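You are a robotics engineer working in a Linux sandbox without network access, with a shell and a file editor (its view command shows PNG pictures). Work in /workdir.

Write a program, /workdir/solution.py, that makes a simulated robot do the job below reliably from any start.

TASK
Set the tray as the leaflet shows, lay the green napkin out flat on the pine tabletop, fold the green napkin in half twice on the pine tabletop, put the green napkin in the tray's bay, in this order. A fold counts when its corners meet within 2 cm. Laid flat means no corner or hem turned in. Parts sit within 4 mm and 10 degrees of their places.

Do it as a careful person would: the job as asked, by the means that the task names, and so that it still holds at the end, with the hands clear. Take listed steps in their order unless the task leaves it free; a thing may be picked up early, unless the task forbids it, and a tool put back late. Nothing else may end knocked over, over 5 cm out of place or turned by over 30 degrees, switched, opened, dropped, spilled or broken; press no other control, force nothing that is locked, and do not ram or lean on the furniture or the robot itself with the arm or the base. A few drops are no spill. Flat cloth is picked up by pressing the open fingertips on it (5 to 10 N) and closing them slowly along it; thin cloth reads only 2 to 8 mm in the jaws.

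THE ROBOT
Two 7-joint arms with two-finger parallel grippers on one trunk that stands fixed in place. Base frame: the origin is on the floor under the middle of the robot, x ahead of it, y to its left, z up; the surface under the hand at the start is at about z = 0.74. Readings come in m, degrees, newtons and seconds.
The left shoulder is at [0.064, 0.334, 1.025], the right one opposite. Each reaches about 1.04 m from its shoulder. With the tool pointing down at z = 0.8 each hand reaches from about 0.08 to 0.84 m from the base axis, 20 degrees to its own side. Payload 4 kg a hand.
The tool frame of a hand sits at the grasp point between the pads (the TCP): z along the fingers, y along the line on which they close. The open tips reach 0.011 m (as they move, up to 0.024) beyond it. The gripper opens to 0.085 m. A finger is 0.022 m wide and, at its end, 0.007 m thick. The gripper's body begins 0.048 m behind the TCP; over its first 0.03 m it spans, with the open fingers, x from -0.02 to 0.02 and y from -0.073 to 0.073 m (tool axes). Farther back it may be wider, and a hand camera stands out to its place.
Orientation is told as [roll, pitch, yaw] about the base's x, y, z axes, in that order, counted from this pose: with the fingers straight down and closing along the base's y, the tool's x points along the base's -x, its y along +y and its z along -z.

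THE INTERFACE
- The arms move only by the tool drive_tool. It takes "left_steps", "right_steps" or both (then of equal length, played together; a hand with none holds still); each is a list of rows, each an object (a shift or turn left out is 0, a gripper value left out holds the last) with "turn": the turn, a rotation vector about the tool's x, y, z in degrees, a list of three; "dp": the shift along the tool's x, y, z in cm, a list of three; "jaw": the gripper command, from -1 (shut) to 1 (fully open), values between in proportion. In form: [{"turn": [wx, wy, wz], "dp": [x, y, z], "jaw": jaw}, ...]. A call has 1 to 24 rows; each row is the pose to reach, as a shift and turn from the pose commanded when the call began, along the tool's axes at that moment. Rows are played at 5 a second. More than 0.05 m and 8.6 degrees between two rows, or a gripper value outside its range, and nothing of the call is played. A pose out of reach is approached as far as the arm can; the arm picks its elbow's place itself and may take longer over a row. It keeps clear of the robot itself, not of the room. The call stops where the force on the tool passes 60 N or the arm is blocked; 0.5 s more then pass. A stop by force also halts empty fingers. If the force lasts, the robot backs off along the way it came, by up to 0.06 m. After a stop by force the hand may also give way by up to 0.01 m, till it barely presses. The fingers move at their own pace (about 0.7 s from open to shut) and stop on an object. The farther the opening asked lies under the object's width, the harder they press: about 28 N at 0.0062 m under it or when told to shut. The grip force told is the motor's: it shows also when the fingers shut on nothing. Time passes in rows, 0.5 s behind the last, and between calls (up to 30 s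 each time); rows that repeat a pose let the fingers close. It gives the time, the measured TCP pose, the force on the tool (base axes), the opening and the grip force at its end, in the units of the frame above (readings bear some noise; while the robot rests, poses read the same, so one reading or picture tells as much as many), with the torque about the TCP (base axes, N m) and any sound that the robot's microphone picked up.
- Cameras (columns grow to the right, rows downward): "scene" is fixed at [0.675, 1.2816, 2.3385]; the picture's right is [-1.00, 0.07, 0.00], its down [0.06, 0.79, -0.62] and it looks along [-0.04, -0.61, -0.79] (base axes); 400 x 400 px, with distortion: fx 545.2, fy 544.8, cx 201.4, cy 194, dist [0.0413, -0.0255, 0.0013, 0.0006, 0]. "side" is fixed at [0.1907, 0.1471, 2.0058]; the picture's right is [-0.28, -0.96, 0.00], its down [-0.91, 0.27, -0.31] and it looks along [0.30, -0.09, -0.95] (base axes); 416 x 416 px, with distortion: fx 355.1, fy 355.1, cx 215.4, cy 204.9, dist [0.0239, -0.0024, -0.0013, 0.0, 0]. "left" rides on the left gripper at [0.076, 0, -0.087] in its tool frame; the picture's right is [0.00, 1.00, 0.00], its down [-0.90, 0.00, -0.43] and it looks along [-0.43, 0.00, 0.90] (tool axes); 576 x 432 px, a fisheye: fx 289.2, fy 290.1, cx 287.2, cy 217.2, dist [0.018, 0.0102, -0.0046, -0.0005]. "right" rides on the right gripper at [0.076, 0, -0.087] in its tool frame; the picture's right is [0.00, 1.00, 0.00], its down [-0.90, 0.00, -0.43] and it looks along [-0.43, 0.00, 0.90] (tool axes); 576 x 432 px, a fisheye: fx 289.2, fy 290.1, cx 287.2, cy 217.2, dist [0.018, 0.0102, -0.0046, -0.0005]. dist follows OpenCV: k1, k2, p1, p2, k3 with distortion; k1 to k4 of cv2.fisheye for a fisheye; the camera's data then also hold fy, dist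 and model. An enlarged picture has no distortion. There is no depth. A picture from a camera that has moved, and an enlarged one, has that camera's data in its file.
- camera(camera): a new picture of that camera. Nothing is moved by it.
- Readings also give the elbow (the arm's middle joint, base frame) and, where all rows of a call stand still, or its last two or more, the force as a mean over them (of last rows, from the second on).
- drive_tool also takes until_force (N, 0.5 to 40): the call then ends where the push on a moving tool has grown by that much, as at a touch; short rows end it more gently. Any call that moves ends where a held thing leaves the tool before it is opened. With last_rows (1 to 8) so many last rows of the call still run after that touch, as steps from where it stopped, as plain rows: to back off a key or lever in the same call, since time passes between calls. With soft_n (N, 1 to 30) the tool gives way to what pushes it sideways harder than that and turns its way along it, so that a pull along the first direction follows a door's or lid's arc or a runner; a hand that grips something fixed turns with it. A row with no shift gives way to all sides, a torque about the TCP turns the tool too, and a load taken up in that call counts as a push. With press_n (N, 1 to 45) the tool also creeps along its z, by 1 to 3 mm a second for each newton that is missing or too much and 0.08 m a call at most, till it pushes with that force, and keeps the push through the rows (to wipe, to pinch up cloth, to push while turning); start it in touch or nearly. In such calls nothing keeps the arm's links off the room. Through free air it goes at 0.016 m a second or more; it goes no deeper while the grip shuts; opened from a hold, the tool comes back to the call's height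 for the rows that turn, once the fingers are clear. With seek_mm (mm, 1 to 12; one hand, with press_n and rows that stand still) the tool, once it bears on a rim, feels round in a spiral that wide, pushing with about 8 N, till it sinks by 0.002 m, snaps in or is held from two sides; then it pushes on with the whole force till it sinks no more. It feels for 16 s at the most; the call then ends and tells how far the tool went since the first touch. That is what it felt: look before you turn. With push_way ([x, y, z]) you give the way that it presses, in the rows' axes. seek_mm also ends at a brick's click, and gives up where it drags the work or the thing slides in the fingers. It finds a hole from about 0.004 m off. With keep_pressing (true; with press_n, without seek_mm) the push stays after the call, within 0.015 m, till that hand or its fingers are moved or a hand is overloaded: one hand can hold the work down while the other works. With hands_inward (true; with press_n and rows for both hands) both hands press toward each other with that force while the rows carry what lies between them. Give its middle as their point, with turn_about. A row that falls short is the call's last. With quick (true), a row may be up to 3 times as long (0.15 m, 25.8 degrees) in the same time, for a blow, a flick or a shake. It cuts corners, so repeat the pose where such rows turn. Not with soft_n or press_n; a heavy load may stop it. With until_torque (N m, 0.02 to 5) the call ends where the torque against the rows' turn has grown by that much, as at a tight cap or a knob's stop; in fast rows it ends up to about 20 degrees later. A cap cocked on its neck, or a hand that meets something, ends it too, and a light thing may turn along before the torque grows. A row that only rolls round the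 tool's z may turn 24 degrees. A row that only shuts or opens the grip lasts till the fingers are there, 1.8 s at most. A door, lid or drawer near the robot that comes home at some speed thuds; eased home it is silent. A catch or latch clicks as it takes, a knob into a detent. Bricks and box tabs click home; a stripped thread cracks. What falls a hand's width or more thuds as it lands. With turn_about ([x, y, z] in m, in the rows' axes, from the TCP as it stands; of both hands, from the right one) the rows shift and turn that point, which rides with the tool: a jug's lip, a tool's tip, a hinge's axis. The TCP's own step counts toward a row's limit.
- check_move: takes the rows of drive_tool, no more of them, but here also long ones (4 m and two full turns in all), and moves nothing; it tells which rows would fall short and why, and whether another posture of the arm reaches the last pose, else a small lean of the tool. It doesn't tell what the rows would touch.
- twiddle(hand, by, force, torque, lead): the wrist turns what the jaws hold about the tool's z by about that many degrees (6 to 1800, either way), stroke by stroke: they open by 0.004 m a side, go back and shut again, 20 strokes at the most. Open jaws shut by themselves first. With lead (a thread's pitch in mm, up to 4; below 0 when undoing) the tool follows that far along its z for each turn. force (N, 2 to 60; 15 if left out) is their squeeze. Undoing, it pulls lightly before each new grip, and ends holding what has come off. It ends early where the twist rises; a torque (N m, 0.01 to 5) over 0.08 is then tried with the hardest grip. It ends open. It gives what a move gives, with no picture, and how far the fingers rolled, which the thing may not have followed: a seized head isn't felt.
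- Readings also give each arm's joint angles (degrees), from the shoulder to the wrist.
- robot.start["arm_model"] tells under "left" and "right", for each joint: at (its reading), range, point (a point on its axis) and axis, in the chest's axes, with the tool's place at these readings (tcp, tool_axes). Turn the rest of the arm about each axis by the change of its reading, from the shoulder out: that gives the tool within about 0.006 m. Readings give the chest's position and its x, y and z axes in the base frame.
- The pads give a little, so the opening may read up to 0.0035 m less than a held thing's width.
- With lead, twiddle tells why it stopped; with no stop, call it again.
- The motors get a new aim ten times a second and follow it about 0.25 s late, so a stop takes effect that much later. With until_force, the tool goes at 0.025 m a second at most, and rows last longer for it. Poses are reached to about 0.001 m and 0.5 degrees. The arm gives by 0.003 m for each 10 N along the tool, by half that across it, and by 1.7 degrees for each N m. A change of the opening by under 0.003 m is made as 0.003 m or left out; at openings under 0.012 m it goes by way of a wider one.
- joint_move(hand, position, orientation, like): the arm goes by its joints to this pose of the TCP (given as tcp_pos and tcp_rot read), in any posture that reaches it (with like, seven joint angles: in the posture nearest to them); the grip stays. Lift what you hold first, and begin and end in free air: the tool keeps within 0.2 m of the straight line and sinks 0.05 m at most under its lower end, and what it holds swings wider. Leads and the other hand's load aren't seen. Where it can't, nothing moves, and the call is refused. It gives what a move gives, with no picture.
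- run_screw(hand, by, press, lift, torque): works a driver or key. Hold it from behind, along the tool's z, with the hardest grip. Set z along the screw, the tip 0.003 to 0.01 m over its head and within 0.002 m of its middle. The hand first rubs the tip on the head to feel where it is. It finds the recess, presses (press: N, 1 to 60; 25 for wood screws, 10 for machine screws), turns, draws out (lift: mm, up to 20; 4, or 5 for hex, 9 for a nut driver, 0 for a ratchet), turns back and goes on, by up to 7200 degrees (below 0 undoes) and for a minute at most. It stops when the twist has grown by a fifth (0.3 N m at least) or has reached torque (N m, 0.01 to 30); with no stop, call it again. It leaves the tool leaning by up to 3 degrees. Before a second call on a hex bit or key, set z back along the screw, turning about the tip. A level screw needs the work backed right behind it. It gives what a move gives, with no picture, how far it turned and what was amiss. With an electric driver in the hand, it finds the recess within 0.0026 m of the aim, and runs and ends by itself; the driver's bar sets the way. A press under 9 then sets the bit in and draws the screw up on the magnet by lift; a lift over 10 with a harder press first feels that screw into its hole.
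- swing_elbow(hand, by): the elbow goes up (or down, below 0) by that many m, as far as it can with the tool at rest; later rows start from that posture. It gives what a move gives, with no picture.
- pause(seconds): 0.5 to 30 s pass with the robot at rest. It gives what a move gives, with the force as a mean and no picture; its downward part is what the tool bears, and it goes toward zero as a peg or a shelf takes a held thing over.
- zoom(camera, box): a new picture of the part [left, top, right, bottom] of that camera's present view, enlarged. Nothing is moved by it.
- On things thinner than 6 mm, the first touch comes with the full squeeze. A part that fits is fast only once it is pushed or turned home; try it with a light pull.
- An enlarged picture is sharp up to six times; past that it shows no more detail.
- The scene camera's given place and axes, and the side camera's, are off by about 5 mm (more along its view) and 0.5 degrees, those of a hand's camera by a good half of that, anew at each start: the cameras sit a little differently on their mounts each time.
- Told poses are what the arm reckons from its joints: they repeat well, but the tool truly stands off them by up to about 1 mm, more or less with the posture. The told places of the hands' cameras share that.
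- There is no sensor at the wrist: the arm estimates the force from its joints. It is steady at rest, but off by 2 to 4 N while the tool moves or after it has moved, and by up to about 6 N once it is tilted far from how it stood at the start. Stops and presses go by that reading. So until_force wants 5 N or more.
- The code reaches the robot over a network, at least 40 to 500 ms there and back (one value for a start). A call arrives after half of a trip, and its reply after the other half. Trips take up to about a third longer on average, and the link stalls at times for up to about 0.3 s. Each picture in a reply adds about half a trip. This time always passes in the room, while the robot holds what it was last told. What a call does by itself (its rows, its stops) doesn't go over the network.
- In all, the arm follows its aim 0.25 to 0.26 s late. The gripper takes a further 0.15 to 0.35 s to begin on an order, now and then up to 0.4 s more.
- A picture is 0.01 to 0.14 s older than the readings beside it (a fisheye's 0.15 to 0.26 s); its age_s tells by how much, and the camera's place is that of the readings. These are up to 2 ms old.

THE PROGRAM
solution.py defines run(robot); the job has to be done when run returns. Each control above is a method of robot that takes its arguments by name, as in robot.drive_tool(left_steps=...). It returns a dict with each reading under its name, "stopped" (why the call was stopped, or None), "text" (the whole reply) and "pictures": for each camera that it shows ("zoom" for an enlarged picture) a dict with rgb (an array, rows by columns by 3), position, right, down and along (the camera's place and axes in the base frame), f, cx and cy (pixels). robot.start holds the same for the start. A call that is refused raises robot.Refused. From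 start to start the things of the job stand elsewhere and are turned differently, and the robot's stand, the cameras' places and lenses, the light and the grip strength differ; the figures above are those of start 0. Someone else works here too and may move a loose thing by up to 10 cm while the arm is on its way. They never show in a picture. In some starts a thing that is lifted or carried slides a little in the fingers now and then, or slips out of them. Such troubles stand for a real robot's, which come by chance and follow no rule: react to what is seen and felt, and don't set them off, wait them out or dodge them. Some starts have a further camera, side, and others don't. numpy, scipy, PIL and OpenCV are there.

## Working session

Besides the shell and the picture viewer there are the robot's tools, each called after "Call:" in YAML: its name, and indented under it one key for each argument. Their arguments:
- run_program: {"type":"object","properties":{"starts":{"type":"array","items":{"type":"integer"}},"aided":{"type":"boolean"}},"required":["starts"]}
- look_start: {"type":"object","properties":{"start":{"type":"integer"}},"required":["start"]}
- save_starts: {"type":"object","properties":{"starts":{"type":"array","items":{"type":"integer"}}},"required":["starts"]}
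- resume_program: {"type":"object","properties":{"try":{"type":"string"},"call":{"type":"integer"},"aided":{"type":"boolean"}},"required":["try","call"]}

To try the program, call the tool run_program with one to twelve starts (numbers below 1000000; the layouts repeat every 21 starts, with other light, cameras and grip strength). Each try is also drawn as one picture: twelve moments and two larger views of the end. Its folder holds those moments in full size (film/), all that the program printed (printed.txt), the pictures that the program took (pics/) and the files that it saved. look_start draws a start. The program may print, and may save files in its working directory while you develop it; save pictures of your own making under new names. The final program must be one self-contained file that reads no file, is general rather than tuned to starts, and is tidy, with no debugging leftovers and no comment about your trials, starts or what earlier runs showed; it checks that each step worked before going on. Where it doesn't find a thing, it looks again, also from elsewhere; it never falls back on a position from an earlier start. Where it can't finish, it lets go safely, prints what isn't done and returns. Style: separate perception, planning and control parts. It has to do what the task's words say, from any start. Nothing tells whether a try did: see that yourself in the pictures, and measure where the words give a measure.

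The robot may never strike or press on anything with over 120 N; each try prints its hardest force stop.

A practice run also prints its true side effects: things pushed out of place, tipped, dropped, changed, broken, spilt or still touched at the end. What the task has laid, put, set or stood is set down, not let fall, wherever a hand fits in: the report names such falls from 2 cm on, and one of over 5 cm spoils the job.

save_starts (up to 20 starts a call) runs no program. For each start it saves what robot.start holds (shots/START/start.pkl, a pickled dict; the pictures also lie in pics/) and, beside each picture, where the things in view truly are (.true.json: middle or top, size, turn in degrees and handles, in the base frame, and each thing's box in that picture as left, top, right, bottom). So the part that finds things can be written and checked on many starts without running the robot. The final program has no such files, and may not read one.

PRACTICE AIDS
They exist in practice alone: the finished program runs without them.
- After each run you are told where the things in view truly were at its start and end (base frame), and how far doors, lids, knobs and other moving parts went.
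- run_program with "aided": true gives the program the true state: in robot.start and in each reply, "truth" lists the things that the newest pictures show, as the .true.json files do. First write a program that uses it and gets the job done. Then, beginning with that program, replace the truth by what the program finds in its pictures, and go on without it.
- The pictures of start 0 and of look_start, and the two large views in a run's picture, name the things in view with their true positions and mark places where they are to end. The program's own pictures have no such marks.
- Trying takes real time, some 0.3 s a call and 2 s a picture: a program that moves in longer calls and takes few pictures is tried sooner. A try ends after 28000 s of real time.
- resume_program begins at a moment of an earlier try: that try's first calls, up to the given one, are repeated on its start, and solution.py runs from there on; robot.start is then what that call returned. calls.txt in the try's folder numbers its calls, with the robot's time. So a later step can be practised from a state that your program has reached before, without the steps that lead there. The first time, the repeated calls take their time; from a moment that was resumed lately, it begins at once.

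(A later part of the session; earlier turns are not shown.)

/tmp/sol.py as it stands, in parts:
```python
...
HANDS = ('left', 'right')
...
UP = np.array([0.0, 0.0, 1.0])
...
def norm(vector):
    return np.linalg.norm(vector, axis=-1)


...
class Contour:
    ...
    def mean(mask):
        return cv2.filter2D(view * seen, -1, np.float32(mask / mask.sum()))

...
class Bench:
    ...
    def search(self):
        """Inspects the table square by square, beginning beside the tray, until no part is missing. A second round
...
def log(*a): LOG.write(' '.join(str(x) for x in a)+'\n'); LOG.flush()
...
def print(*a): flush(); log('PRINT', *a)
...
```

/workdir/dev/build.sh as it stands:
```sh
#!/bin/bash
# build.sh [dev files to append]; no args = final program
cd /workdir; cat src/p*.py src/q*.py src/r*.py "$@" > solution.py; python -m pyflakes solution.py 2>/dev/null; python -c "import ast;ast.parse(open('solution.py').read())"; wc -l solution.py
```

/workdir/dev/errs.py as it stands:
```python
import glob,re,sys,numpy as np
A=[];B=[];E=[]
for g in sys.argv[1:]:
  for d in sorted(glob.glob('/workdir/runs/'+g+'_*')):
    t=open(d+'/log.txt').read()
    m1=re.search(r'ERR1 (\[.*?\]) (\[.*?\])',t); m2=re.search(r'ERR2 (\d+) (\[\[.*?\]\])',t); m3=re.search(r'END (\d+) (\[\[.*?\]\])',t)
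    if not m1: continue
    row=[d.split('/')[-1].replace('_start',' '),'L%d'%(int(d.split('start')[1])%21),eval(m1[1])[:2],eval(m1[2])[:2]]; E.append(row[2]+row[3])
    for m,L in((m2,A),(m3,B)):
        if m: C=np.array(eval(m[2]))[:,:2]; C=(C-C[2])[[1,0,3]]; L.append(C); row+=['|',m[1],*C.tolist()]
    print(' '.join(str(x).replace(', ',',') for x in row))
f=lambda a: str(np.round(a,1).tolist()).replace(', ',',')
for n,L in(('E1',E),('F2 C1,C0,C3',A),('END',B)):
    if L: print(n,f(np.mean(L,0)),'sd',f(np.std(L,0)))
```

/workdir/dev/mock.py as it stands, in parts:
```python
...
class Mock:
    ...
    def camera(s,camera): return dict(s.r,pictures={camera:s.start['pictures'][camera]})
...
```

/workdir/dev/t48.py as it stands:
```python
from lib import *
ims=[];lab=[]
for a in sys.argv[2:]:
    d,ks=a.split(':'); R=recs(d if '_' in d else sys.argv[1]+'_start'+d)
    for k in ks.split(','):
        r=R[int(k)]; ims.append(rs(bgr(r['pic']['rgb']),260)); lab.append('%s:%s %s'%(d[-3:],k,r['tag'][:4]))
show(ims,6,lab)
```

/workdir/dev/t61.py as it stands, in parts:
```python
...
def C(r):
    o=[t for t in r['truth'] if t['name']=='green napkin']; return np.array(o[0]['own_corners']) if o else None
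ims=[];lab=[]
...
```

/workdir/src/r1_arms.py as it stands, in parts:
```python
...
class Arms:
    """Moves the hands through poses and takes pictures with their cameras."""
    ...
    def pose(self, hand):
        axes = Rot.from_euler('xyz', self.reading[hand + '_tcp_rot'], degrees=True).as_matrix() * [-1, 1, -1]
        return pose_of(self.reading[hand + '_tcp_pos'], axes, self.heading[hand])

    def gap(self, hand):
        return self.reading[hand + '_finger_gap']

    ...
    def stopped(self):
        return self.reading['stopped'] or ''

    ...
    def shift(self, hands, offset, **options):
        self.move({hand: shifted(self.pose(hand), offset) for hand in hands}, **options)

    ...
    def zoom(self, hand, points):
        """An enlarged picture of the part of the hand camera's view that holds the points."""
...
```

Call:
run_program:
  starts: [2129,2130,2131,2132,2133,2134,2135,2136,2137,2138,2139,2140]
  aided: true

```text
start 2129: the program ran to its end; ended at 421 s after 173 calls; force stops 0; side effects: none; picture: runs/044_start2129/film.png
truly, at the start (base frame, m): copper cup middle [0.455, -0.464, 0.76], turned 3.0 degrees; copper cup middle [0.443, -0.585, 0.76], turned 118.0 degrees; salt shaker middle [0.392, -0.513, 0.769], turned -170.0 degrees; pepper shaker middle [0.395, -0.379, 0.769], turned 76.0 degrees; mini white pumpkin middle [0.674, -0.585, 0.76], turned -112.0 degrees; mini orange pumpkin middle [0.477, -0.396, 0.761], turned -92.0 degrees; thanks card middle [0.758, -0.47, 0.776], turned -112.0 degrees; votive candle middle [0.84, -0.533, 0.774], turned 131.0 degrees; votive candle middle [0.58, -0.418, 0.774], turned -136.0 degrees; green napkin middle [0.551, 0.112, 0.74], its own corners [[0.465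, 0.354, 0.741], [0.347, 0.034, 0.695], [0.631, -0.105, 0.763], [0.778, 0.198, 0.741]], 100% lying open; pine tabletop top [0.69, -0.05, 0.74], turned -90.0 degrees; tray's bay top [0.534, -0.22, 0.748], turned -90.0 degrees; guest tray middle [0.595, -0.22, 0.753], turned -90.0 degrees; card block middle [0.758, -0.47, 0.748], turned -112.0 degrees
truly, at the end (base frame, m): copper cup middle [0.455, -0.464, 0.76], turned 3.0 degrees; copper cup middle [0.443, -0.585, 0.76], turned 118.0 degrees; salt shaker middle [0.392, -0.513, 0.769], turned -170.0 degrees; pepper shaker middle [0.395, -0.379, 0.769], turned 76.0 degrees; mini white pumpkin middle [0.674, -0.585, 0.76], turned -112.0 degrees; mini orange pumpkin middle [0.477, -0.396, 0.761], turned -92.0 degrees; thanks card middle [0.758, -0.47, 0.776], turned -112.0 degrees; votive candle middle [0.84, -0.533, 0.774], turned 131.0 degrees; votive candle middle [0.58, -0.418, 0.774], turned -136.0 degrees; green napkin middle [0.54, -0.217, 0.752], its own corners [[0.447, -0.15, 0.756], [0.465, -0.14, 0.753], [0.445, -0.15, 0.752], [0.456, -0.146, 0.757]], 27% lying open; pine tabletop top [0.69, -0.05, 0.74], turned -90.0 degrees; tray's bay top [0.534, -0.22, 0.748], turned -90.0 degrees; guest tray middle [0.595, -0.22, 0.753], turned -90.0 degrees; tray leaflet middle [0.893, -0.151, 0.873], turned -90.0 degrees

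start 2130: the program ran to its end; ended at 150 s after 67 calls; force stops 1, the hardest at 60 N; side effects: none; picture: runs/044_start2130/film.png
truly, at the start (base frame, m): copper cup middle [0.536, -0.496, 0.76], turned -11.0 degrees; copper cup middle [0.706, -0.47, 0.76], turned -20.0 degrees; salt shaker middle [0.561, -0.399, 0.769], turned -147.0 degrees; pepper shaker middle [0.397, -0.317, 0.769], turned 172.0 degrees; mini white pumpkin middle [0.475, -0.363, 0.76], turned 77.0 degrees; mini orange pumpkin middle [0.459, -0.294, 0.761], turned -85.0 degrees; thanks card middle [0.72, -0.319, 0.776], turned -116.0 degrees; votive candle middle [0.447, -0.439, 0.774], turned -134.0 degrees; votive candle middle [0.53, -0.296, 0.774], turned 135.0 degrees; green napkin middle [0.527, 0.244, 0.74], its own corners [[0.425, 0.48, 0.741], [0.301, 0.151, 0.734], [0.623, 0.018, 0.741], [0.75, 0.348, 0.741]], 100% lying open; pine tabletop top [0.64, 0.05, 0.74], turned -90.0 degrees; tray's bay top [0.484, -0.12, 0.748], turned -90.0 degrees; guest tray middle [0.545, -0.12, 0.753], turned -90.0 degrees; card block middle [0.72, -0.319, 0.748], turned -116.0 degrees; tray leaflet middle [0.841, 0.002, 0.873], turned -90.0 degrees
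truly, at the end (base frame, m): copper cup middle [0.536, -0.496, 0.76], turned -11.0 degrees; copper cup middle [0.706, -0.47, 0.76], turned -20.0 degrees; salt shaker middle [0.561, -0.399, 0.769], turned -147.0 degrees; pepper shaker middle [0.397, -0.317, 0.769], turned 172.0 degrees; mini white pumpkin middle [0.475, -0.363, 0.76], turned 77.0 degrees; mini orange pumpkin middle [0.459, -0.294, 0.761], turned -85.0 degrees; thanks card middle [0.72, -0.319, 0.776], turned -116.0 degrees; votive candle middle [0.447, -0.439, 0.774], turned -134.0 degrees; votive candle middle [0.53, -0.296, 0.774], turned 135.0 degrees; green napkin middle [0.477, 0.346, 0.74], its own corners [[0.301, 0.52, 0.725], [0.305, 0.174, 0.737], [0.651, 0.173, 0.741], [0.643, 0.526, 0.741]], 100% lying open; pine tabletop top [0.64, 0.05, 0.74], turned -90.0 degrees; tray's bay top [0.484, -0.12, 0.748], turned -90.0 degrees; guest tray middle [0.545, -0.12, 0.753], turned -90.0 degrees

start 2131: the program ran to its end; ended at 295 s after 142 calls; force stops 0; side effects: none; picture: runs/044_start2131/film.png
truly, at the start (base frame, m): copper cup middle [0.397, -0.332, 0.76], turned 167.0 degrees; copper cup middle [0.792, -0.293, 0.76], turned 160.0 degrees; salt shaker middle [0.331, -0.376, 0.769], turned 50.0 degrees; pepper shaker middle [0.354, -0.221, 0.769], turned -115.0 degrees; mini white pumpkin middle [0.669, -0.36, 0.76], turned -26.0 degrees; mini orange pumpkin middle [0.487, -0.212, 0.761], turned -82.0 degrees; thanks card middle [0.692, -0.256, 0.776], turned -82.0 degrees; votive candle middle [0.567, -0.215, 0.774], turned -94.0 degrees; votive candle middle [0.424, -0.267, 0.774], turned -180.0 degrees; green napkin middle [0.455, 0.392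, 0.74], its own corners [[0.33, 0.617, 0.741], [0.246, 0.276, 0.719], [0.573, 0.177, 0.741], [0.667, 0.518, 0.741]], 100% lying open; pine tabletop top [0.59, 0.15, 0.74], turned -90.0 degrees; tray's bay top [0.434, -0.02, 0.748], turned -90.0 degrees; card block middle [0.692, -0.256, 0.748], turned -82.0 degrees; guest tray middle [0.495, -0.02, 0.753], turned -90.0 degrees; tray leaflet middle [0.793, 0.101, 0.873], turned -91.0 degrees
truly, at the end (base frame, m): copper cup middle [0.397, -0.332, 0.76], turned 167.0 degrees; copper cup middle [0.792, -0.293, 0.76], turned 160.0 degrees; salt shaker middle [0.331, -0.376, 0.769], turned 50.0 degrees; pepper shaker middle [0.354, -0.221, 0.769], turned -115.0 degrees; mini white pumpkin middle [0.669, -0.36, 0.76], turned -26.0 degrees; mini orange pumpkin middle [0.487, -0.212, 0.761], turned -82.0 degrees; thanks card middle [0.692, -0.256, 0.776], turned -82.0 degrees; votive candle middle [0.567, -0.215, 0.774], turned -94.0 degrees; votive candle middle [0.424, -0.267, 0.774], turned -180.0 degrees; green napkin middle [0.438, -0.014, 0.752], its own corners [[0.349, 0.057, 0.751], [0.359, 0.056, 0.75], [0.349, 0.055, 0.749], [0.347, 0.056, 0.752]], 27% lying open; pine tabletop top [0.59, 0.15, 0.74], turned -90.0 degrees; tray's bay top [0.434, -0.02, 0.748], turned -90.0 degrees; guest tray middle [0.495, -0.02, 0.753], turned -90.0 degrees; card block middle [0.692, -0.256, 0.748], turned -82.0 degrees; tray leaflet middle [0.793, 0.101, 0.873], turned -91.0 degrees

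start 2132: the program ran to its end; ended at 361 s after 153 calls; force stops 0; side effects: none; picture: runs/044_start2132/film.png
truly, at the start (base frame, m): copper cup middle [0.535, -0.532, 0.76], turned -39.0 degrees; copper cup middle [0.641, -0.358, 0.76], turned -1.0 degrees; salt shaker middle [0.421, -0.343, 0.769], turned -52.0 degrees; pepper shaker middle [0.4, -0.451, 0.769], turned -128.0 degrees; mini white pumpkin middle [0.751, -0.452, 0.76], turned 46.0 degrees; mini orange pumpkin middle [0.506, -0.343, 0.761], turned -93.0 degrees; thanks card middle [0.841, -0.331, 0.776], turned -127.0 degrees; votive candle middle [0.58, -0.35, 0.774], turned -103.0 degrees; votive candle middle [0.644, -0.45, 0.774], turned 24.0 degrees; green napkin middle [0.579, 0.159, 0.74], its own corners [[0.397, 0.34, 0.741], [0.402, -0.013, 0.741], [0.752, -0.015, 0.741], [0.748, 0.338, 0.741]], 100% lying open; pine tabletop top [0.69, 0.0, 0.74], turned -90.0 degrees; tray's bay top [0.534, -0.17, 0.748], turned -90.0 degrees; guest tray middle [0.595, -0.17, 0.753], turned -90.0 degrees; card block middle [0.841, -0.331, 0.748], turned -127.0 degrees
truly, at the end (base frame, m): copper cup middle [0.535, -0.532, 0.76], turned -39.0 degrees; copper cup middle [0.641, -0.358, 0.76], turned -1.0 degrees; salt shaker middle [0.421, -0.343, 0.769], turned -52.0 degrees; pepper shaker middle [0.4, -0.451, 0.769], turned -128.0 degrees; mini white pumpkin middle [0.751, -0.452, 0.76], turned 46.0 degrees; mini orange pumpkin middle [0.506, -0.343, 0.761], turned -93.0 degrees; thanks card middle [0.841, -0.331, 0.776], turned -127.0 degrees; votive candle middle [0.58, -0.35, 0.774], turned -103.0 degrees; votive candle middle [0.644, -0.45, 0.774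], turned 24.0 degrees; green napkin middle [0.532, -0.176, 0.752], its own corners [[0.444, -0.09, 0.754], [0.448, -0.103, 0.75], [0.447, -0.094, 0.75], [0.452, -0.101, 0.754]], 27% lying open; pine tabletop top [0.69, 0.0, 0.74], turned -90.0 degrees; tray's bay top [0.534, -0.17, 0.748], turned -90.0 degrees; guest tray middle [0.595, -0.17, 0.753], turned -90.0 degrees; tray leaflet middle [0.899, -0.05, 0.873], turned -90.0 degrees

start 2133: the program ran to its end; ended at 359 s after 144 calls; force stops 0; side effects: none; picture: runs/044_start2133/film.png
truly, at the start (base frame, m): copper cup middle [0.52, -0.454, 0.76], turned -143.0 degrees; copper cup middle [0.72, -0.371, 0.76], turned -10.0 degrees; salt shaker middle [0.535, -0.534, 0.769], turned 126.0 degrees; pepper shaker middle [0.333, -0.546, 0.769], turned -28.0 degrees; mini white pumpkin middle [0.335, -0.467, 0.76], turned 98.0 degrees; mini orange pumpkin middle [0.428, -0.431, 0.761], turned -106.0 degrees; thanks card middle [0.657, -0.466, 0.776], turned -90.0 degrees; votive candle middle [0.443, -0.577, 0.774], turned 81.0 degrees; votive candle middle [0.351, -0.399, 0.774], turned 75.0 degrees; green napkin middle [0.473, 0.181, 0.74], its own corners [[0.312, 0.381, 0.741], [0.277, 0.03, 0.741], [0.625, -0.012, 0.741], [0.661, 0.339, 0.741]], 100% lying open; pine tabletop top [0.59, -0.05, 0.74], turned -90.0 degrees; tray's bay top [0.434, -0.22, 0.748], turned -90.0 degrees; card block middle [0.657, -0.466, 0.748], turned -90.0 degrees; guest tray middle [0.495, -0.22, 0.753], turned -90.0 degrees
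truly, at the end (base frame, m): copper cup middle [0.52, -0.454, 0.76], turned -143.0 degrees; copper cup middle [0.72, -0.371, 0.76], turned -10.0 degrees; salt shaker middle [0.535, -0.534, 0.769], turned 126.0 degrees; pepper shaker middle [0.333, -0.546, 0.769], turned -28.0 degrees; mini white pumpkin middle [0.335, -0.467, 0.76], turned 98.0 degrees; mini orange pumpkin middle [0.428, -0.431, 0.761], turned -106.0 degrees; thanks card middle [0.657, -0.466, 0.776], turned -90.0 degrees; votive candle middle [0.443, -0.577, 0.774], turned 81.0 degrees; votive candle middle [0.349, -0.4, 0.774], turned 74.0 degrees; green napkin middle [0.43, -0.217, 0.752], its own corners [[0.336, -0.145, 0.75], [0.352, -0.147, 0.75], [0.34, -0.148, 0.749], [0.342, -0.147, 0.753]], 26% lying open; pine tabletop top [0.59, -0.05, 0.74], turned -90.0 degrees; tray's bay top [0.434, -0.22, 0.748], turned -90.0 degrees; guest tray middle [0.495, -0.22, 0.753], turned -90.0 degrees; tray leaflet middle [0.799, -0.1, 0.873], turned -90.0 degrees

start 2134: the program ran to its end; ended at 317 s after 146 calls; force stops 0; side effects: none; picture: runs/044_start2134/film.png
truly, at the start (base frame, m): copper cup middle [0.784, -0.321, 0.76], turned -102.0 degrees; copper cup middle [0.621, -0.323, 0.76], turned -176.0 degrees; salt shaker middle [0.567, -0.222, 0.769], turned -25.0 degrees; pepper shaker middle [0.4, -0.276, 0.769], turned -156.0 degrees; mini white pumpkin middle [0.394, -0.371, 0.76], turned 72.0 degrees; mini orange pumpkin middle [0.468, -0.265, 0.761], turned -83.0 degrees; thanks card middle [0.784, -0.198, 0.776], turned -126.0 degrees; votive candle middle [0.537, -0.283, 0.774], turned -179.0 degrees; votive candle middle [0.698, -0.379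, 0.774], turned -86.0 degrees; green napkin middle [0.503, 0.274, 0.74], its own corners [[0.378, 0.499, 0.741], [0.296, 0.158, 0.717], [0.621, 0.059, 0.741], [0.715, 0.399, 0.741]], 100% lying open; pine tabletop top [0.64, 0.1, 0.74], turned -90.0 degrees; tray's bay top [0.484, -0.07, 0.748], turned -90.0 degrees; guest tray middle [0.545, -0.07, 0.753], turned -90.0 degrees; card block middle [0.784, -0.198, 0.748], turned -126.0 degrees
truly, at the end (base frame, m): copper cup middle [0.784, -0.321, 0.76], turned -102.0 degrees; copper cup middle [0.621, -0.323, 0.76], turned -176.0 degrees; salt shaker middle [0.567, -0.222, 0.769], turned -25.0 degrees; pepper shaker middle [0.4, -0.276, 0.769], turned -156.0 degrees; mini white pumpkin middle [0.394, -0.371, 0.76], turned 72.0 degrees; mini orange pumpkin middle [0.468, -0.265, 0.761], turned -83.0 degrees; thanks card middle [0.784, -0.198, 0.776], turned -126.0 degrees; votive candle middle [0.537, -0.283, 0.774], turned -179.0 degrees; votive candle middle [0.698, -0.379, 0.774], turned -86.0 degrees; green napkin middle [0.488, -0.071, 0.752], its own corners [[0.4, 0.003, 0.752], [0.399, -0.002, 0.751], [0.4, 0.006, 0.751], [0.399, -0.007, 0.753]], 27% lying open; pine tabletop top [0.64, 0.1, 0.74], turned -90.0 degrees; tray's bay top [0.484, -0.07, 0.748], turned -90.0 degrees; guest tray middle [0.545, -0.07, 0.753], turned -90.0 degrees; card block middle [0.784, -0.198, 0.748], turned -126.0 degrees

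start 2135: the program ran to its end; ended at 332 s after 165 calls; force stops 0; side effects: none; picture: runs/044_start2135/film.png
truly, at the start (base frame, m): copper cup middle [0.823, -0.339, 0.76], turned 17.0 degrees; copper cup middle [0.668, -0.323, 0.76], turned -154.0 degrees; salt shaker middle [0.458, -0.374, 0.769], turned 165.0 degrees; pepper shaker middle [0.538, -0.406, 0.769], turned 18.0 degrees; mini white pumpkin middle [0.583, -0.314, 0.76], turned -145.0 degrees; mini orange pumpkin middle [0.517, -0.301, 0.761], turned -81.0 degrees; thanks card middle [0.749, -0.302, 0.776], turned -96.0 degrees; votive candle middle [0.462, -0.507, 0.774], turned 23.0 degrees; votive candle middle [0.672, -0.415, 0.774], turned 179.0 degrees; green napkin middle [0.616, 0.219, 0.74], its own corners [[0.488, 0.442, 0.741], [0.399, 0.1, 0.741], [0.737, 0.006, 0.741], [0.826, 0.347, 0.741]], 100% lying open; pine tabletop top [0.69, 0.05, 0.74], turned -90.0 degrees; tray's bay top [0.534, -0.12, 0.748], turned -90.0 degrees; guest tray middle [0.595, -0.12, 0.753], turned -90.0 degrees
truly, at the end (base frame, m): copper cup middle [0.823, -0.339, 0.76], turned 17.0 degrees; copper cup middle [0.668, -0.323, 0.76], turned -154.0 degrees; salt shaker middle [0.458, -0.374, 0.769], turned 165.0 degrees; pepper shaker middle [0.538, -0.406, 0.769], turned 18.0 degrees; mini white pumpkin middle [0.583, -0.314, 0.76], turned -145.0 degrees; mini orange pumpkin middle [0.517, -0.301, 0.761], turned -81.0 degrees; thanks card middle [0.749, -0.302, 0.776], turned -96.0 degrees; votive candle middle [0.462, -0.507, 0.774], turned 23.0 degrees; votive candle middle [0.672, -0.415, 0.774], turned 179.0 degrees; green napkin middle [0.535, -0.119,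 0.752], its own corners [[0.446, -0.042, 0.751], [0.456, -0.051, 0.75], [0.444, -0.047, 0.75], [0.445, -0.048, 0.752]], 26% lying open; pine tabletop top [0.69, 0.05, 0.74], turned -90.0 degrees; tray's bay top [0.534, -0.12, 0.748], turned -90.0 degrees; guest tray middle [0.595, -0.12, 0.753], turned -90.0 degrees; card block middle [0.749, -0.302, 0.748], turned -96.0 degrees; tray leaflet middle [0.893, -0.025, 0.873], turned -91.0 degrees

start 2136: the program ran to its end; ended at 296 s after 144 calls; force stops 0; side effects: none; picture: runs/044_start2136/film.png
truly, at the start (base frame, m): copper cup middle [0.393, -0.367, 0.76], turned 88.0 degrees; copper cup middle [0.576, -0.309, 0.76], turned 65.0 degrees; salt shaker middle [0.407, -0.25, 0.769], turned -78.0 degrees; pepper shaker middle [0.601, -0.432, 0.769], turned -162.0 degrees; mini white pumpkin middle [0.467, -0.413, 0.76], turned -144.0 degrees; mini orange pumpkin middle [0.499, -0.249, 0.761], turned -95.0 degrees; thanks card middle [0.749, -0.31, 0.776], turned -109.0 degrees; votive candle middle [0.862, -0.257, 0.774], turned -27.0 degrees; votive candle middle [0.738, -0.436, 0.774], turned -114.0 degrees; green napkin middle [0.552, 0.316, 0.74], its own corners [[0.379, 0.506, 0.741], [0.366, 0.153, 0.741], [0.717, 0.134, 0.741], [0.729, 0.487, 0.741]], 100% lying open; pine tabletop top [0.64, 0.1, 0.74], turned -90.0 degrees; tray's bay top [0.484, -0.07, 0.748], turned -90.0 degrees; guest tray middle [0.545, -0.07, 0.753], turned -90.0 degrees; card block middle [0.749, -0.31, 0.748], turned -109.0 degrees
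truly, at the end (base frame, m): copper cup middle [0.393, -0.367, 0.76], turned 88.0 degrees; copper cup middle [0.576, -0.309, 0.76], turned 65.0 degrees; salt shaker middle [0.407, -0.25, 0.769], turned -78.0 degrees; pepper shaker middle [0.601, -0.432, 0.769], turned -162.0 degrees; mini white pumpkin middle [0.467, -0.413, 0.76], turned -144.0 degrees; mini orange pumpkin middle [0.499, -0.249, 0.761], turned -95.0 degrees; thanks card middle [0.749, -0.31, 0.776], turned -109.0 degrees; votive candle middle [0.862, -0.257, 0.774], turned -27.0 degrees; votive candle middle [0.738, -0.436, 0.774], turned -114.0 degrees; green napkin middle [0.484, -0.074, 0.752], its own corners [[0.404, 0.009, 0.752], [0.405, 0.001, 0.751], [0.393, 0.004, 0.75], [0.409, 0.004, 0.754]], 26% lying open; pine tabletop top [0.64, 0.1, 0.74], turned -90.0 degrees; tray's bay top [0.484, -0.07, 0.748], turned -90.0 degrees; guest tray middle [0.545, -0.07, 0.753], turned -90.0 degrees; card block middle [0.749, -0.31, 0.748], turned -109.0 degrees; tray leaflet middle [0.849, 0.05, 0.873], turned -90.0 degrees

start 2137: the program ran to its end; ended at 344 s after 155 calls; force stops 0; side effects: none; picture: runs/044_start2137/film.png
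truly, at the start (base frame, m): copper cup middle [0.711, -0.3, 0.76], turned -128.0 degrees; copper cup middle [0.347, -0.411, 0.76], turned -74.0 degrees; salt shaker middle [0.569, -0.274, 0.769], turned 119.0 degrees; pepper shaker middle [0.33, -0.316, 0.769], turned 64.0 degrees; mini white pumpkin middle [0.612, -0.423, 0.76], turned -25.0 degrees; mini orange pumpkin middle [0.409, -0.23, 0.761], turned -112.0 degrees; thanks card middle [0.646, -0.284, 0.776], turned -90.0 degrees; votive candle middle [0.466, -0.305, 0.774], turned 120.0 degrees; votive candle middle [0.454, -0.43, 0.774], turned 77.0 degrees; green napkin middle [0.483, 0.231, 0.741], its own corners [[0.34, 0.444, 0.741], [0.275, 0.097, 0.741], [0.617, 0.045, 0.77], [0.684, 0.372, 0.741]], 100% lying open; pine tabletop top [0.59, 0.1, 0.74], turned -90.0 degrees; tray's bay top [0.434, -0.07, 0.748], turned -90.0 degrees; card block middle [0.646, -0.284, 0.748], turned -90.0 degrees; guest tray middle [0.495, -0.07, 0.753], turned -90.0 degrees; tray leaflet middle [0.799, 0.05, 0.873], turned -90.0 degrees
truly, at the end (base frame, m): copper cup middle [0.711, -0.3, 0.76], turned -128.0 degrees; copper cup middle [0.347, -0.411, 0.76], turned -74.0 degrees; salt shaker middle [0.569, -0.274, 0.769], turned 119.0 degrees; pepper shaker middle [0.33, -0.316, 0.769], turned 64.0 degrees; mini white pumpkin middle [0.612, -0.423, 0.76], turned -25.0 degrees; mini orange pumpkin middle [0.409, -0.23, 0.761], turned -112.0 degrees; thanks card middle [0.646, -0.284, 0.776], turned -90.0 degrees; votive candle middle [0.466, -0.305, 0.774], turned 120.0 degrees; votive candle middle [0.454, -0.43, 0.774], turned 77.0 degrees; green napkin middle [0.434, -0.074, 0.752], its own corners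 [[0.352, 0.006, 0.751], [0.363, 0.006, 0.75], [0.349, 0.008, 0.749], [0.354, 0.002, 0.753]], 26% lying open; pine tabletop top [0.59, 0.1, 0.74], turned -90.0 degrees; tray's bay top [0.434, -0.07, 0.748], turned -90.0 degrees; guest tray middle [0.495, -0.07, 0.753], turned -90.0 degrees; card block middle [0.646, -0.284, 0.748], turned -90.0 degrees; tray leaflet middle [0.799, 0.05, 0.873], turned -90.0 degrees

start 2138: the program ran to its end; ended at 312 s after 144 calls; force stops 0; side effects: none; picture: runs/044_start2138/film.png
truly, at the start (base frame, m): copper cup middle [0.58, -0.318, 0.76], turned -48.0 degrees; copper cup middle [0.535, -0.409, 0.76], turned 91.0 degrees; salt shaker middle [0.496, -0.314, 0.769], turned -69.0 degrees; pepper shaker middle [0.403, -0.427, 0.769], turned 131.0 degrees; mini white pumpkin middle [0.777, -0.303, 0.76], turned 150.0 degrees; mini orange pumpkin middle [0.569, -0.244, 0.761], turned -74.0 degrees; thanks card middle [0.696, -0.289, 0.776], turned -114.0 degrees; votive candle middle [0.864, -0.252, 0.774], turned -70.0 degrees; votive candle middle [0.394, -0.341, 0.774], turned 41.0 degrees; green napkin middle [0.487, 0.292, 0.74], its own corners [[0.295, 0.435, 0.707], [0.344, 0.089, 0.741], [0.689, 0.152, 0.741], [0.62, 0.498, 0.741]], 100% lying open; pine tabletop top [0.64, 0.1, 0.74], turned -90.0 degrees; tray's bay top [0.484, -0.07, 0.748], turned -90.0 degrees; guest tray middle [0.545, -0.07, 0.753], turned -90.0 degrees; card block middle [0.696, -0.289, 0.748], turned -114.0 degrees; tray leaflet middle [0.849, 0.05, 0.873], turned -90.0 degrees
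truly, at the end (base frame, m): copper cup middle [0.58, -0.318, 0.76], turned -48.0 degrees; copper cup middle [0.535, -0.409, 0.76], turned 91.0 degrees; salt shaker middle [0.496, -0.314, 0.769], turned -69.0 degrees; pepper shaker middle [0.403, -0.427, 0.769], turned 131.0 degrees; mini white pumpkin middle [0.777, -0.303, 0.76], turned 150.0 degrees; mini orange pumpkin middle [0.569, -0.244, 0.761], turned -74.0 degrees; thanks card middle [0.696, -0.289, 0.776], turned -114.0 degrees; votive candle middle [0.864, -0.252, 0.774], turned -70.0 degrees; votive candle middle [0.394, -0.341, 0.774], turned 41.0 degrees; green napkin middle [0.486, -0.068, 0.752], its own corners [[0.397, 0.009, 0.752], [0.395, -0.005, 0.751], [0.386, -0.002, 0.749], [0.398, 0.0, 0.753]], 27% lying open; pine tabletop top [0.64, 0.1, 0.74], turned -90.0 degrees; tray's bay top [0.484, -0.07, 0.748], turned -90.0 degrees; guest tray middle [0.545, -0.07, 0.753], turned -90.0 degrees; card block middle [0.696, -0.289, 0.748], turned -114.0 degrees; tray leaflet middle [0.849, 0.05, 0.873], turned -90.0 degrees

start 2139: the program ran to its end; ended at 308 s after 146 calls; force stops 0; side effects: none; picture: runs/044_start2139/film.png
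truly, at the start (base frame, m): copper cup middle [0.638, -0.241, 0.76], turned -69.0 degrees; copper cup middle [0.703, -0.386, 0.76], turned 73.0 degrees; salt shaker middle [0.474, -0.324, 0.769], turned 88.0 degrees; pepper shaker middle [0.625, -0.308, 0.769], turned 128.0 degrees; mini white pumpkin middle [0.602, -0.414, 0.76], turned 115.0 degrees; mini orange pumpkin middle [0.524, -0.243, 0.761], turned -82.0 degrees; thanks card middle [0.806, -0.31, 0.776], turned -88.0 degrees; votive candle middle [0.884, -0.233, 0.774], turned 67.0 degrees; votive candle middle [0.528, -0.446, 0.774], turned -59.0 degrees; green napkin middle [0.617, 0.316, 0.74], its own corners [[0.391, 0.434, 0.73], [0.499, 0.098, 0.741], [0.835, 0.201, 0.741], [0.724, 0.537, 0.741]], 100% lying open; pine tabletop top [0.74, 0.1, 0.74], turned -90.0 degrees; tray's bay top [0.584, -0.07, 0.748], turned -90.0 degrees; card block middle [0.806, -0.31, 0.748], turned -88.0 degrees; guest tray middle [0.645, -0.07, 0.753], turned -90.0 degrees
truly, at the end (base frame, m): copper cup middle [0.638, -0.241, 0.76], turned -69.0 degrees; copper cup middle [0.703, -0.386, 0.76], turned 73.0 degrees; salt shaker middle [0.474, -0.324, 0.769], turned 88.0 degrees; pepper shaker middle [0.625, -0.308, 0.769], turned 128.0 degrees; mini white pumpkin middle [0.602, -0.414, 0.76], turned 115.0 degrees; mini orange pumpkin middle [0.524, -0.243, 0.761], turned -82.0 degrees; thanks card middle [0.806, -0.31, 0.776], turned -88.0 degrees; votive candle middle [0.884, -0.233, 0.774], turned 67.0 degrees; votive candle middle [0.528, -0.446, 0.774], turned -59.0 degrees; green napkin middle [0.591, -0.066, 0.753], its own corners [[0.497, 0.004, 0.751], [0.512, 0.007, 0.75], [0.5, 0.006, 0.749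], [0.503, 0.004, 0.752]], 26% lying open; pine tabletop top [0.74, 0.1, 0.74], turned -90.0 degrees; tray's bay top [0.584, -0.07, 0.748], turned -90.0 degrees; guest tray middle [0.645, -0.07, 0.753], turned -90.0 degrees; card block middle [0.806, -0.31, 0.748], turned -88.0 degrees; tray leaflet middle [0.949, 0.05, 0.873], turned -90.0 degrees

start 2140: the program ran to its end; ended at 316 s after 152 calls; force stops 0; side effects: none; picture: runs/044_start2140/film.png
truly, at the start (base frame, m): copper cup middle [0.791, -0.226, 0.76], turned 154.0 degrees; copper cup middle [0.557, -0.357, 0.76], turned -96.0 degrees; salt shaker middle [0.382, -0.438, 0.769], turned -52.0 degrees; pepper shaker middle [0.405, -0.258, 0.769], turned 165.0 degrees; mini white pumpkin middle [0.456, -0.379, 0.76], turned -69.0 degrees; mini orange pumpkin middle [0.473, -0.301, 0.761], turned -79.0 degrees; thanks card middle [0.688, -0.255, 0.776], turned -51.0 degrees; votive candle middle [0.389, -0.314, 0.774], turned -90.0 degrees; votive candle middle [0.75, -0.395, 0.774], turned -143.0 degrees; green napkin middle [0.547, 0.24, 0.741], its own corners [[0.432, 0.469, 0.741], [0.324, 0.133, 0.741], [0.654, 0.045, 0.777], [0.764, 0.355, 0.741]], 100% lying open; pine tabletop top [0.64, 0.1, 0.74], turned -90.0 degrees; tray's bay top [0.484, -0.07, 0.748], turned -90.0 degrees; guest tray middle [0.545, -0.07, 0.753], turned -90.0 degrees; card block middle [0.688, -0.255, 0.748], turned -51.0 degrees; tray leaflet middle [0.842, 0.036, 0.873], turned -91.0 degrees
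truly, at the end (base frame, m): copper cup middle [0.791, -0.226, 0.76], turned 154.0 degrees; copper cup middle [0.557, -0.357, 0.76], turned -96.0 degrees; salt shaker middle [0.382, -0.438, 0.769], turned -52.0 degrees; pepper shaker middle [0.405, -0.258, 0.769], turned 165.0 degrees; mini white pumpkin middle [0.456, -0.379, 0.76], turned -69.0 degrees; mini orange pumpkin middle [0.473, -0.301, 0.761], turned -79.0 degrees; thanks card middle [0.688, -0.255, 0.776], turned -51.0 degrees; votive candle middle [0.389, -0.314, 0.774], turned -90.0 degrees; votive candle middle [0.75, -0.395, 0.774], turned -143.0 degrees; green napkin middle [0.49, -0.069, 0.753], its own corners [[0.401, 0.004, 0.753], [0.406, 0.002, 0.751], [0.398, 0.005, 0.751], [0.409, 0.0, 0.754]], 26% lying open; pine tabletop top [0.64, 0.1, 0.74], turned -90.0 degrees; tray's bay top [0.484, -0.07, 0.748], turned -90.0 degrees; guest tray middle [0.545, -0.07, 0.753], turned -90.0 degrees; card block middle [0.688, -0.255, 0.748], turned -51.0 degrees; tray leaflet middle [0.842, 0.036, 0.873], turned -91.0 degrees
```

```bash
cd /workdir; python dev/errs.py 044; for d in runs/044_*; do echo ${d##*start} $(grep -o 'FL dy.* cs [-0-9.]*' $d/log.txt); done; cat runs/044_start2130/log.txt | cut -c1-900; cat runs/044_start2129/log.txt | cut -c1-1100
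```

```text
044 2129 L8 [-9,12] [19,7] | 23 [4,-19] [-2,3] [4,-15] | 22 [20,10] [2,0] [11,4]
044 2131 L10 [1,7] [11,-2] | 10 [-4,-8] [-1,2] [4,-2] | 12 [10,1] [0,2] [-2,1]
044 2132 L11 [-4,-3] [-5,-11] | 15 [-9,4] [4,11] [-5,0] | 14 [1,-9] [-3,4] [5,-7]
044 2133 L12 [-9,8] [9,0] | 19 [-3,-7] [3,11] [2,1] | 16 [12,1] [-4,3] [2,1]
044 2134 L13 [3,-4] [0,-9] | 11 [-9,1] [-3,5] [-10,3] | 13 [-2,-8] [0,-3] [-2,-13]
044 2135 L14 [2,2] [12,-6] | 17 [-10,-8] [5,0] [-1,-4] | 13 [12,-4] [2,5] [1,-1]
044 2136 L15 [-3,0] [8,-5] | 12 [-6,-6] [5,-2] [1,-12] | 16 [12,-3] [11,4] [16,0]
044 2137 L16 [-3,4] [19,-2] | 15 [-6,-15] [-2,-1] [-2,-8] | 14 [14,-2] [3,-2] [5,-6]
044 2138 L17 [2,-4] [9,-8] | 15 [-8,-9] [7,-10] [0,-13] | 16 [9,-4] [11,10] [12,2]
044 2139 L18 [-5,8] [12,0] | 16 [-3,-11] [0,5] [1,-5] | 15 [12,1] [-3,-2] [3,-2]
044 2140 L19 [-5,0] [5,-5] | 14 [-5,-5] [-2,3] [-6,-10] | 12 [9,-3] [3,-1] [11,-5]
E1 [-2.7,2.7,9.0,-3.7] sd [4.1,5.2,6.8,4.8]
F2 C1,C0,C3 [[-5.4,-7.5],[1.3,2.5],[-1.1,-5.9]] sd [[3.8,6.2],[3.4,5.7],[4.2,5.8]]
END [[9.9,-1.8],[2.0,1.8],[5.6,-2.4]] sd [[5.7,4.9],[4.8,3.7],[5.8,4.7]]
2129 FL dy -7.6 sk -4.6 cy -13.6 cs 0.4
2130
2131 FL dy -12.3 sk -0.7 cy -18.3 cs -2.7
2132 FL dy -6.7 sk -4.7 cy -2.7 cs 0.3
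2133 FL dy -5.8 sk -5.1 cy -11.8 cs -0.1
2134 FL dy 1.1 sk -10.1 cy 5.1 cs -12.1
2135 FL dy -16.9 sk -4.8 cy -22.9 cs -6.8
2136 FL dy -10.3 sk -9.6 cy -6.3 cs -4.6
2137 FL dy -11.7 sk -4.1 cy -17.7 cs 0.9
2138 FL dy -12.0 sk -2.2 cy -8.0 cs -4.2
2139 FL dy -6.0 sk -8.7 cy -12.0 cs -10.7
2140 FL dy -3.5 sk -10.4 cy 0.5 cs -5.4
start 2130 tray [545, -119] 0.0 leaf [196, -88] edges [-226, -429] [-1, 2, -3, -5, 2, 3] [-1, -1, -2, -1, 3, -3]
E47 E64 E26 lay_flat k7 | S [211, 245] -22.8 [352, 351] rag 14 ov [-106, 23] | S [208, 349] 0.0 [348, 349] rag 9 ov [-26, -28] t84 n35
  stop 61 first_fold stopped in row 2 (left hand): the force on the tool passed its limit a [-65.  55.  16. 118. -57.  65.  91.] [ 69.  55.  -7. 126. -28. -53. -83.] [0.203, 0.6459, 1.2628] [0.1871, -0.012, 1.2689] [0.3038, 0.5198, 0.7605] [0.3023, 0.1812, 0.7603]
first_fold k9 | S [173, 346] -1.8 [349, 352] rag 16 ov [10, 8] | S [167, 345] -1.2 [347, 350] rag 11 ov [12, 14] cnr -17 [-2,1] cnr -14 [-3,0] hem [1.6, 1.6]  TROUBLE the left hand fell short of its goal: stopped in row 2 (left hand): the force on the tool passed its limit at 60 N (the readings are from after the stop); the commanded pose is now the measured one
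PRINT Stopped because the left hand fell short of its goal: stopped in row 2 (left hand): the force on the tool passed its limit at 60 N (the readings are from after the stop); the commanded pose is now the measured one. Not done: the first fold, the second fold, putting the napkin in the bay.
end t 150.0 cpu 8 elbow y -0.5159
start 2129 tray [594, -220] 0.0 leaf [196, -142] edges [-226, -430] [-5, 2, -3, -2, -1, -1] [0, -2, -1, -2, 2, 3]
E25 lay_flat k7 E34 | S [183, 111] -26.8 [350, 350] rag 36 ov [-96, 51] | S [214, 297] 2.8 [344, 349] rag 14 ov [-22, -45] t89 n33
first_fold k9 | S [169, 284] -1.5 [347, 349] rag 13 ov [11, 14] cnr -11 [0,3] NOCORNER hem [40.4, 40.0] MISS lay_flat k12 | S [171, 282] -3.0 [349, 351] rag 18 ov [7, 14] | S [209, 300] -1.5 [351, 349] rag 18 ov [-24, -28] t159 n62
| S [170, 299] -0.5 [346, 347] rag 11 ov [11, 9] | S [167, 298] -0.5 [346, 348] rag 10 ov [13, 14] cnr -13 [-1,3] cnr -11 [-2,0] hem [1.6, 1.6]  cnr 241 [1,0] cnr 247 [2,-3] FL dy -7.6 sk -4.6 cy -13.6 cs 0.4 J -33 -9 31 | S [164, 287] 0.8 [181, 348] rag 9 ov [-71, -77] ERR1 [-9, 12, 0] [19, 7, -2] t245 n99
  stop 103 second_fold stopped in row 2 (left hand): the held thing left the tool; the comman
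second_fold k21 | S [211, 372] -1.0 [344, 181] rag 11 ov [-31, -37] | S [163, 368] -1.0 [348, 180] rag 9 ov [15, 16] cnr -18 hem [2.0, 2.0]  cnr 254 J 16 -56 53 E54 | S [164, 361] 1.0 [176, 182] rag 15 ov [-75, -77] ERR2 23 [[-3, 11], [3, -11], [-1, 8], [3, -7]] t319 n130
put_in_bay k26 E51 | S [150, 365] -0.8 [182, 177] rag 14 ov [-61, -46] T [0.4, -0.5] 0.1 | S [83, 375] 3.5 [180, 176] rag 15 ov [12, 13] | S [79, 375] 3.8 [180, 176] rag 15 ov [16, 16] cnr -16 hem [2.8, 2.0]  J 22 -61 62 T [-0.3, 0.1] 0.1 END 22 [[-6, -3], [12, 7], [-8, -3], [3, 1]] [7, 3] [170, 170] 0.786 t421 n173
end t 421.0 cpu 14 elbow y -0.383
```

```bash
cd /workdir/dev; cat > t70.py <<'EOF'
import glob,re,sys,numpy as np
np.set_printoptions(precision=2,suppress=True,linewidth=180)
X=[];Y=[]
for g in sys.argv[1:]:
  for d in sorted(glob.glob('/workdir/runs/'+g+'_*')):
    t=open(d+'/log.txt').read(); m1=re.search(r'ERR1 (\[.*?\]) (\[.*?\])',t); m=re.search(r'FL dy (\S+) sk (\S+) (?:cy (\S+) cs (\S+))?',t)
    if not m1 or d.endswith('2128'): continue
    dy,sk=float(m[1]),float(m[2])
    if m[3]: cy,cs=float(m[3]),float(m[4])
    else: s=(sk-dy)/2+.5; cy,cs=-s-2,.9*s-2.1
    L,R=np.array(eval(m1[1])),np.array(eval(m1[2])); e=(L[1]+R[1])/2; k=(R[0]-L[0])/2
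    X.append([1,dy+9,sk+5,cy+7,cs+2]); Y.append([(e+k)/2,k-e,(L[0]+R[0])/2,L[1]-R[1]])
X,Y=np.array(X),np.array(Y); print(len(X),'cols 1,dy+9,sk+5,cy+7,cs+2')
for j,n in enumerate(['theta','I','xmean','short']):
    c=np.linalg.lstsq(X,Y[:,j],rcond=None)[0]; r=Y[:,j]-X@c; s=np.sqrt(r@r/(len(r)-5)); print(n,c,'+-',s*np.sqrt(np.diag(np.linalg.inv(X.T@X))),'res %.1f'%s,'raw %.1f'%Y[:,j].std())
EOF
python t70.py 043 044; sed -n '55,64p' ../runs/044_start2130/calls.txt | cut -c1-400; python t48.py 044 2130:11,12 2129:10,11 2132:11,12
```

```text
21 cols 1,dy+9,sk+5,cy+7,cs+2
theta [ 0.73  0.97 -0.53 -0.79  0.48] +- [0.59 0.21 0.26 0.13 0.2 ] res 2.6 raw 4.1
I [ 6.66 -0.61 -0.47  0.17  0.14] +- [0.57 0.2  0.25 0.13 0.19] res 2.5 raw 3.1
xmean [ 1.35 -0.06 -0.11 -0.35 -0.33] +- [0.53 0.19 0.24 0.12 0.18] res 2.4 raw 3.3
short [7.43 0.06 0.39 0.01 0.06] +- [0.56 0.19 0.25 0.13 0.19] res 2.5 raw 2.5
55 130.7 s joint_move
56 133.2 s drive_tool
57 133.4 s camera
58 133.7 s camera
59 135.8 s drive_tool
60 137.7 s drive_tool
61 138.7 s drive_tool
62 139.6 s drive_tool
63 141.9 s drive_tool
64 144.4 s drive_tool
```

View /workdir/dev/a.png

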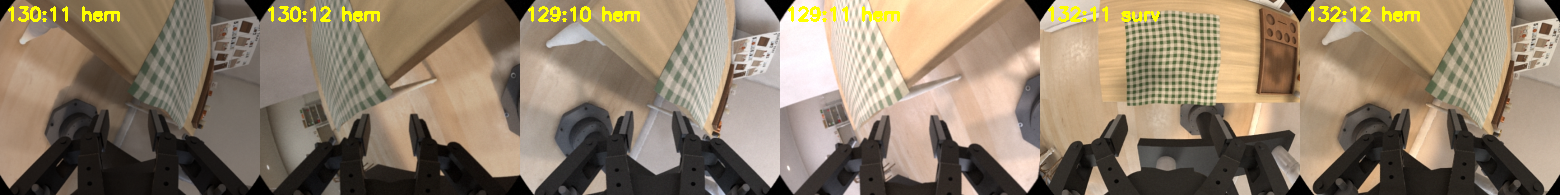

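```bash
cd /workdir; cat > dev/x3.py <<'EOF'

np.set_printoptions(precision=4, suppress=True, linewidth=200)
def run(robot):
    a = Arms(robot); a.heading = {'left': 40., 'right': -40.}
    def rep(t):
        r = a.reading; print(t, *[(h[0], np.round(a.pose(h)[:3], 4).tolist(), r[h+'_force'], r[h+'_wrist_torque'], a.gap(h)) for h in HANDS], a.stopped()[:50])
    rep('start'); T = robot.camera(camera='left').get('truth', []); print([o['own_corners'] for o in T if 'napkin' in o['name']])
    robot.zoom(camera='left', box=[208, 200, 368, 360]); robot.zoom(camera='right', box=[208, 200, 368, 360])
    for k in range(5):
        a.shift(HANDS, 0.002*UP, gap=0.0, hold=1); rep(k)
    robot.zoom(camera='left', box=[208, 200, 368, 360])
EOF
dev/build.sh dev/x3.py
```

```text
1979 solution.py
```

Call:
resume_program:
  try: "044_start2130"
  call: 60
  aided: true

```text
start 2130: the program ran to its end; ended at 145 s after 9 calls; force stops 0; side effects: gt napkin is still touched; picture: runs/045_start2130/film.png
truly, at the start (base frame, m): copper cup middle [0.536, -0.496, 0.76], turned -11.0 degrees; copper cup middle [0.706, -0.47, 0.76], turned -20.0 degrees; salt shaker middle [0.561, -0.399, 0.769], turned -147.0 degrees; pepper shaker middle [0.397, -0.317, 0.769], turned 172.0 degrees; mini white pumpkin middle [0.475, -0.363, 0.76], turned 77.0 degrees; mini orange pumpkin middle [0.459, -0.294, 0.761], turned -85.0 degrees; thanks card middle [0.72, -0.319, 0.776], turned -116.0 degrees; votive candle middle [0.447, -0.439, 0.774], turned -134.0 degrees; votive candle middle [0.53, -0.296, 0.774], turned 135.0 degrees; green napkin middle [0.527, 0.244, 0.74], its own corners [[0.425, 0.48, 0.741], [0.301, 0.151, 0.734], [0.623, 0.018,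 0.741], [0.75, 0.348, 0.741]], 100% lying open; pine tabletop top [0.64, 0.05, 0.74], turned -90.0 degrees; tray's bay top [0.484, -0.12, 0.748], turned -90.0 degrees; guest tray middle [0.545, -0.12, 0.753], turned -90.0 degrees; card block middle [0.72, -0.319, 0.748], turned -116.0 degrees; tray leaflet middle [0.841, 0.002, 0.873], turned -90.0 degrees
truly, at the end (base frame, m): copper cup middle [0.536, -0.496, 0.76], turned -11.0 degrees; copper cup middle [0.706, -0.47, 0.76], turned -20.0 degrees; salt shaker middle [0.561, -0.399, 0.769], turned -147.0 degrees; pepper shaker middle [0.397, -0.317, 0.769], turned 172.0 degrees; mini white pumpkin middle [0.475, -0.363, 0.76], turned 77.0 degrees; mini orange pumpkin middle [0.459, -0.294, 0.761], turned -85.0 degrees; thanks card middle [0.72, -0.319, 0.776], turned -116.0 degrees; votive candle middle [0.447, -0.439, 0.774], turned -134.0 degrees; votive candle middle [0.53, -0.296, 0.774], turned 135.0 degrees; green napkin middle [0.478, 0.346, 0.741], its own corners [[0.309, 0.519, 0.762], [0.312, 0.18, 0.762], [0.65, 0.173, 0.741], [0.644, 0.526, 0.741]], 100% lying open; pine tabletop top [0.64, 0.05, 0.74], turned -90.0 degrees; tray's bay top [0.484, -0.12, 0.748], turned -90.0 degrees; guest tray middle [0.545, -0.12, 0.753], turned -90.0 degrees
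start ('l', [0.3009, 0.5211, 0.7559], [-8.6, 1.9, -0.6], [-0.49, 0.14, -0.17], 0.0016) ('r', [0.3019, 0.1817, 0.7586], [-2.5, 1.3, 2.1], [0.3, 0.07, 0.08], 0.0016) 
[[[0.306, 0.52, 0.752], [0.309, 0.181, 0.755], [0.65, 0.173, 0.741], [0.643, 0.527, 0.741]]]
0 ('l', [0.3037, 0.5197, 0.7604], [-4.4, -0.1, 3.9], [-0.37, 0.0, -0.09], 0.0016) ('r', [0.3019, 0.1818, 0.7586], [-2.0, 2.2, -1.1], [0.32, 0.13, 0.1], 0.0016) 
1 ('l', [0.3041, 0.5198, 0.7604], [-3.0, -0.3, 1.2], [-0.46, 0.04, -0.1], 0.0016) ('r', [0.3043, 0.1812, 0.7605], [-1.8, 2.1, -0.1], [0.34, -0.03, -0.12], 0.0016) 
2 ('l', [0.3049, 0.52, 0.7614], [-1.2, -0.7, -1.5], [-0.51, 0.05, -0.18], 0.0016) ('r', [0.3041, 0.1802, 0.7613], [0.1, 3.8, -0.8], [0.1, 0.28, -0.1], 0.0016) 
3 ('l', [0.305, 0.5197, 0.7634], [-1.8, -0.4, -2.6], [-0.59, -0.08, -0.13], 0.0016) ('r', [0.3044, 0.1808, 0.7635], [0.3, 3.6, -0.6], [0.07, 0.26, -0.15], 0.0016) 
4 ('l', [0.3043, 0.5199, 0.7653], [-1.6, -1.1, -2.5], [-0.44, 0.01, -0.13], 0.0016) ('r', [0.3044, 0.1804, 0.766], [0.6, 5.0, -0.7], [0.07, 0.22, -0.22], 0.0016)
```

```bash
cd /workdir/dev; cat > t71.py <<'EOF'
import glob,re,sys,numpy as np
from scipy import optimize
np.set_printoptions(precision=1,suppress=True,linewidth=180)
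F=[];E=[]
for g in ('033','034','035','036','040','043'):
  f=[];e=[]
  for d in sorted(glob.glob('/workdir/runs/'+g+'_*/log.txt')):
    t=open(d).read(); m2=re.search(r'ERR2 (\d+) (\[\[.*?\]\])',t); m3=re.search(r'END (\d+) (\[\[.*?\]\])',t)
    if m2 and m3 and int(m3[1])<30:
        for m,L in((m2,f),(m3,e)): C=np.array(eval(m[2]),float); L.append((C-C[2]).ravel())
  if f: print(g,len(f),np.mean(f,0),np.mean(e,0)); F+=list(f-np.mean(f,0)); E+=list(e-np.mean(e,0)); mean=np.mean(f,0),np.mean(e,0)
rng=np.random.default_rng(0)
for name,R,mu in(('F2',F,mean[0]),('END',E,mean[1])):
    R=np.array(R); print(name,len(R),R.std(0)); S=rng.multivariate_normal(np.zeros(8),np.cov(R.T)*1.1,40000).reshape(-1,4,2); mu=mu.reshape(4,2)
    def sp(mu): C=S+mu; return np.linalg.norm(C[:,:,None]-C[:,None],axis=-1).max((1,2))
    cen=mu.copy(); cen[[0,3]]+=mu[[1,2]].mean(0)-mu[[0,3]].mean(0)
    for n,m in(('now',mu),('centred',cen),('0.45',cen*.45),('zero',mu*0)): s=sp(m); print('  ',n,'mean %.1f P>20 %.3f'%(s.mean(),(s>20).mean()))
EOF
python t71.py
```

```text
033 3 [-0.3  3.7 -5.  -8.3  0.   0.  -2.3 -3. ] [ 1.7  0.  12.7 -1.7  0.   0.   5.7 -3. ]
034 8 [ -3.    3.5  -8.9  -0.5   0.    0.  -10.4  -2.4] [  3.2  -2.    2.8  -7.5   0.    0.    7.4 -11.6]
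035 8 [-1.4  1.9 -7.2 -4.   0.   0.  -6.  -3.4] [ 3.2 -0.6  7.5 -4.9  0.   0.   5.  -9. ]
043 11 [-2.8  5.7 -7.7 -3.1  0.   0.  -7.5 -1.9] [ 1.2 -1.6  7.2 -4.8  0.   0.   6.5 -8.4]
F2 30 [4.8 2.7 3.5 3.5 0.  0.  4.2 3.3]
   now mean 14.1 P>20 0.064
   centred mean 13.2 P>20 0.043
   0.45 mean 9.9 P>20 0.010
   zero mean 8.8 P>20 0.006
END 30 [4.  4.6 3.9 4.1 0.  0.  3.8 5. ]
   now mean 14.4 P>20 0.068
   centred mean 14.1 P>20 0.067
   0.45 mean 10.8 P>20 0.018
   zero mean 9.7 P>20 0.011
```

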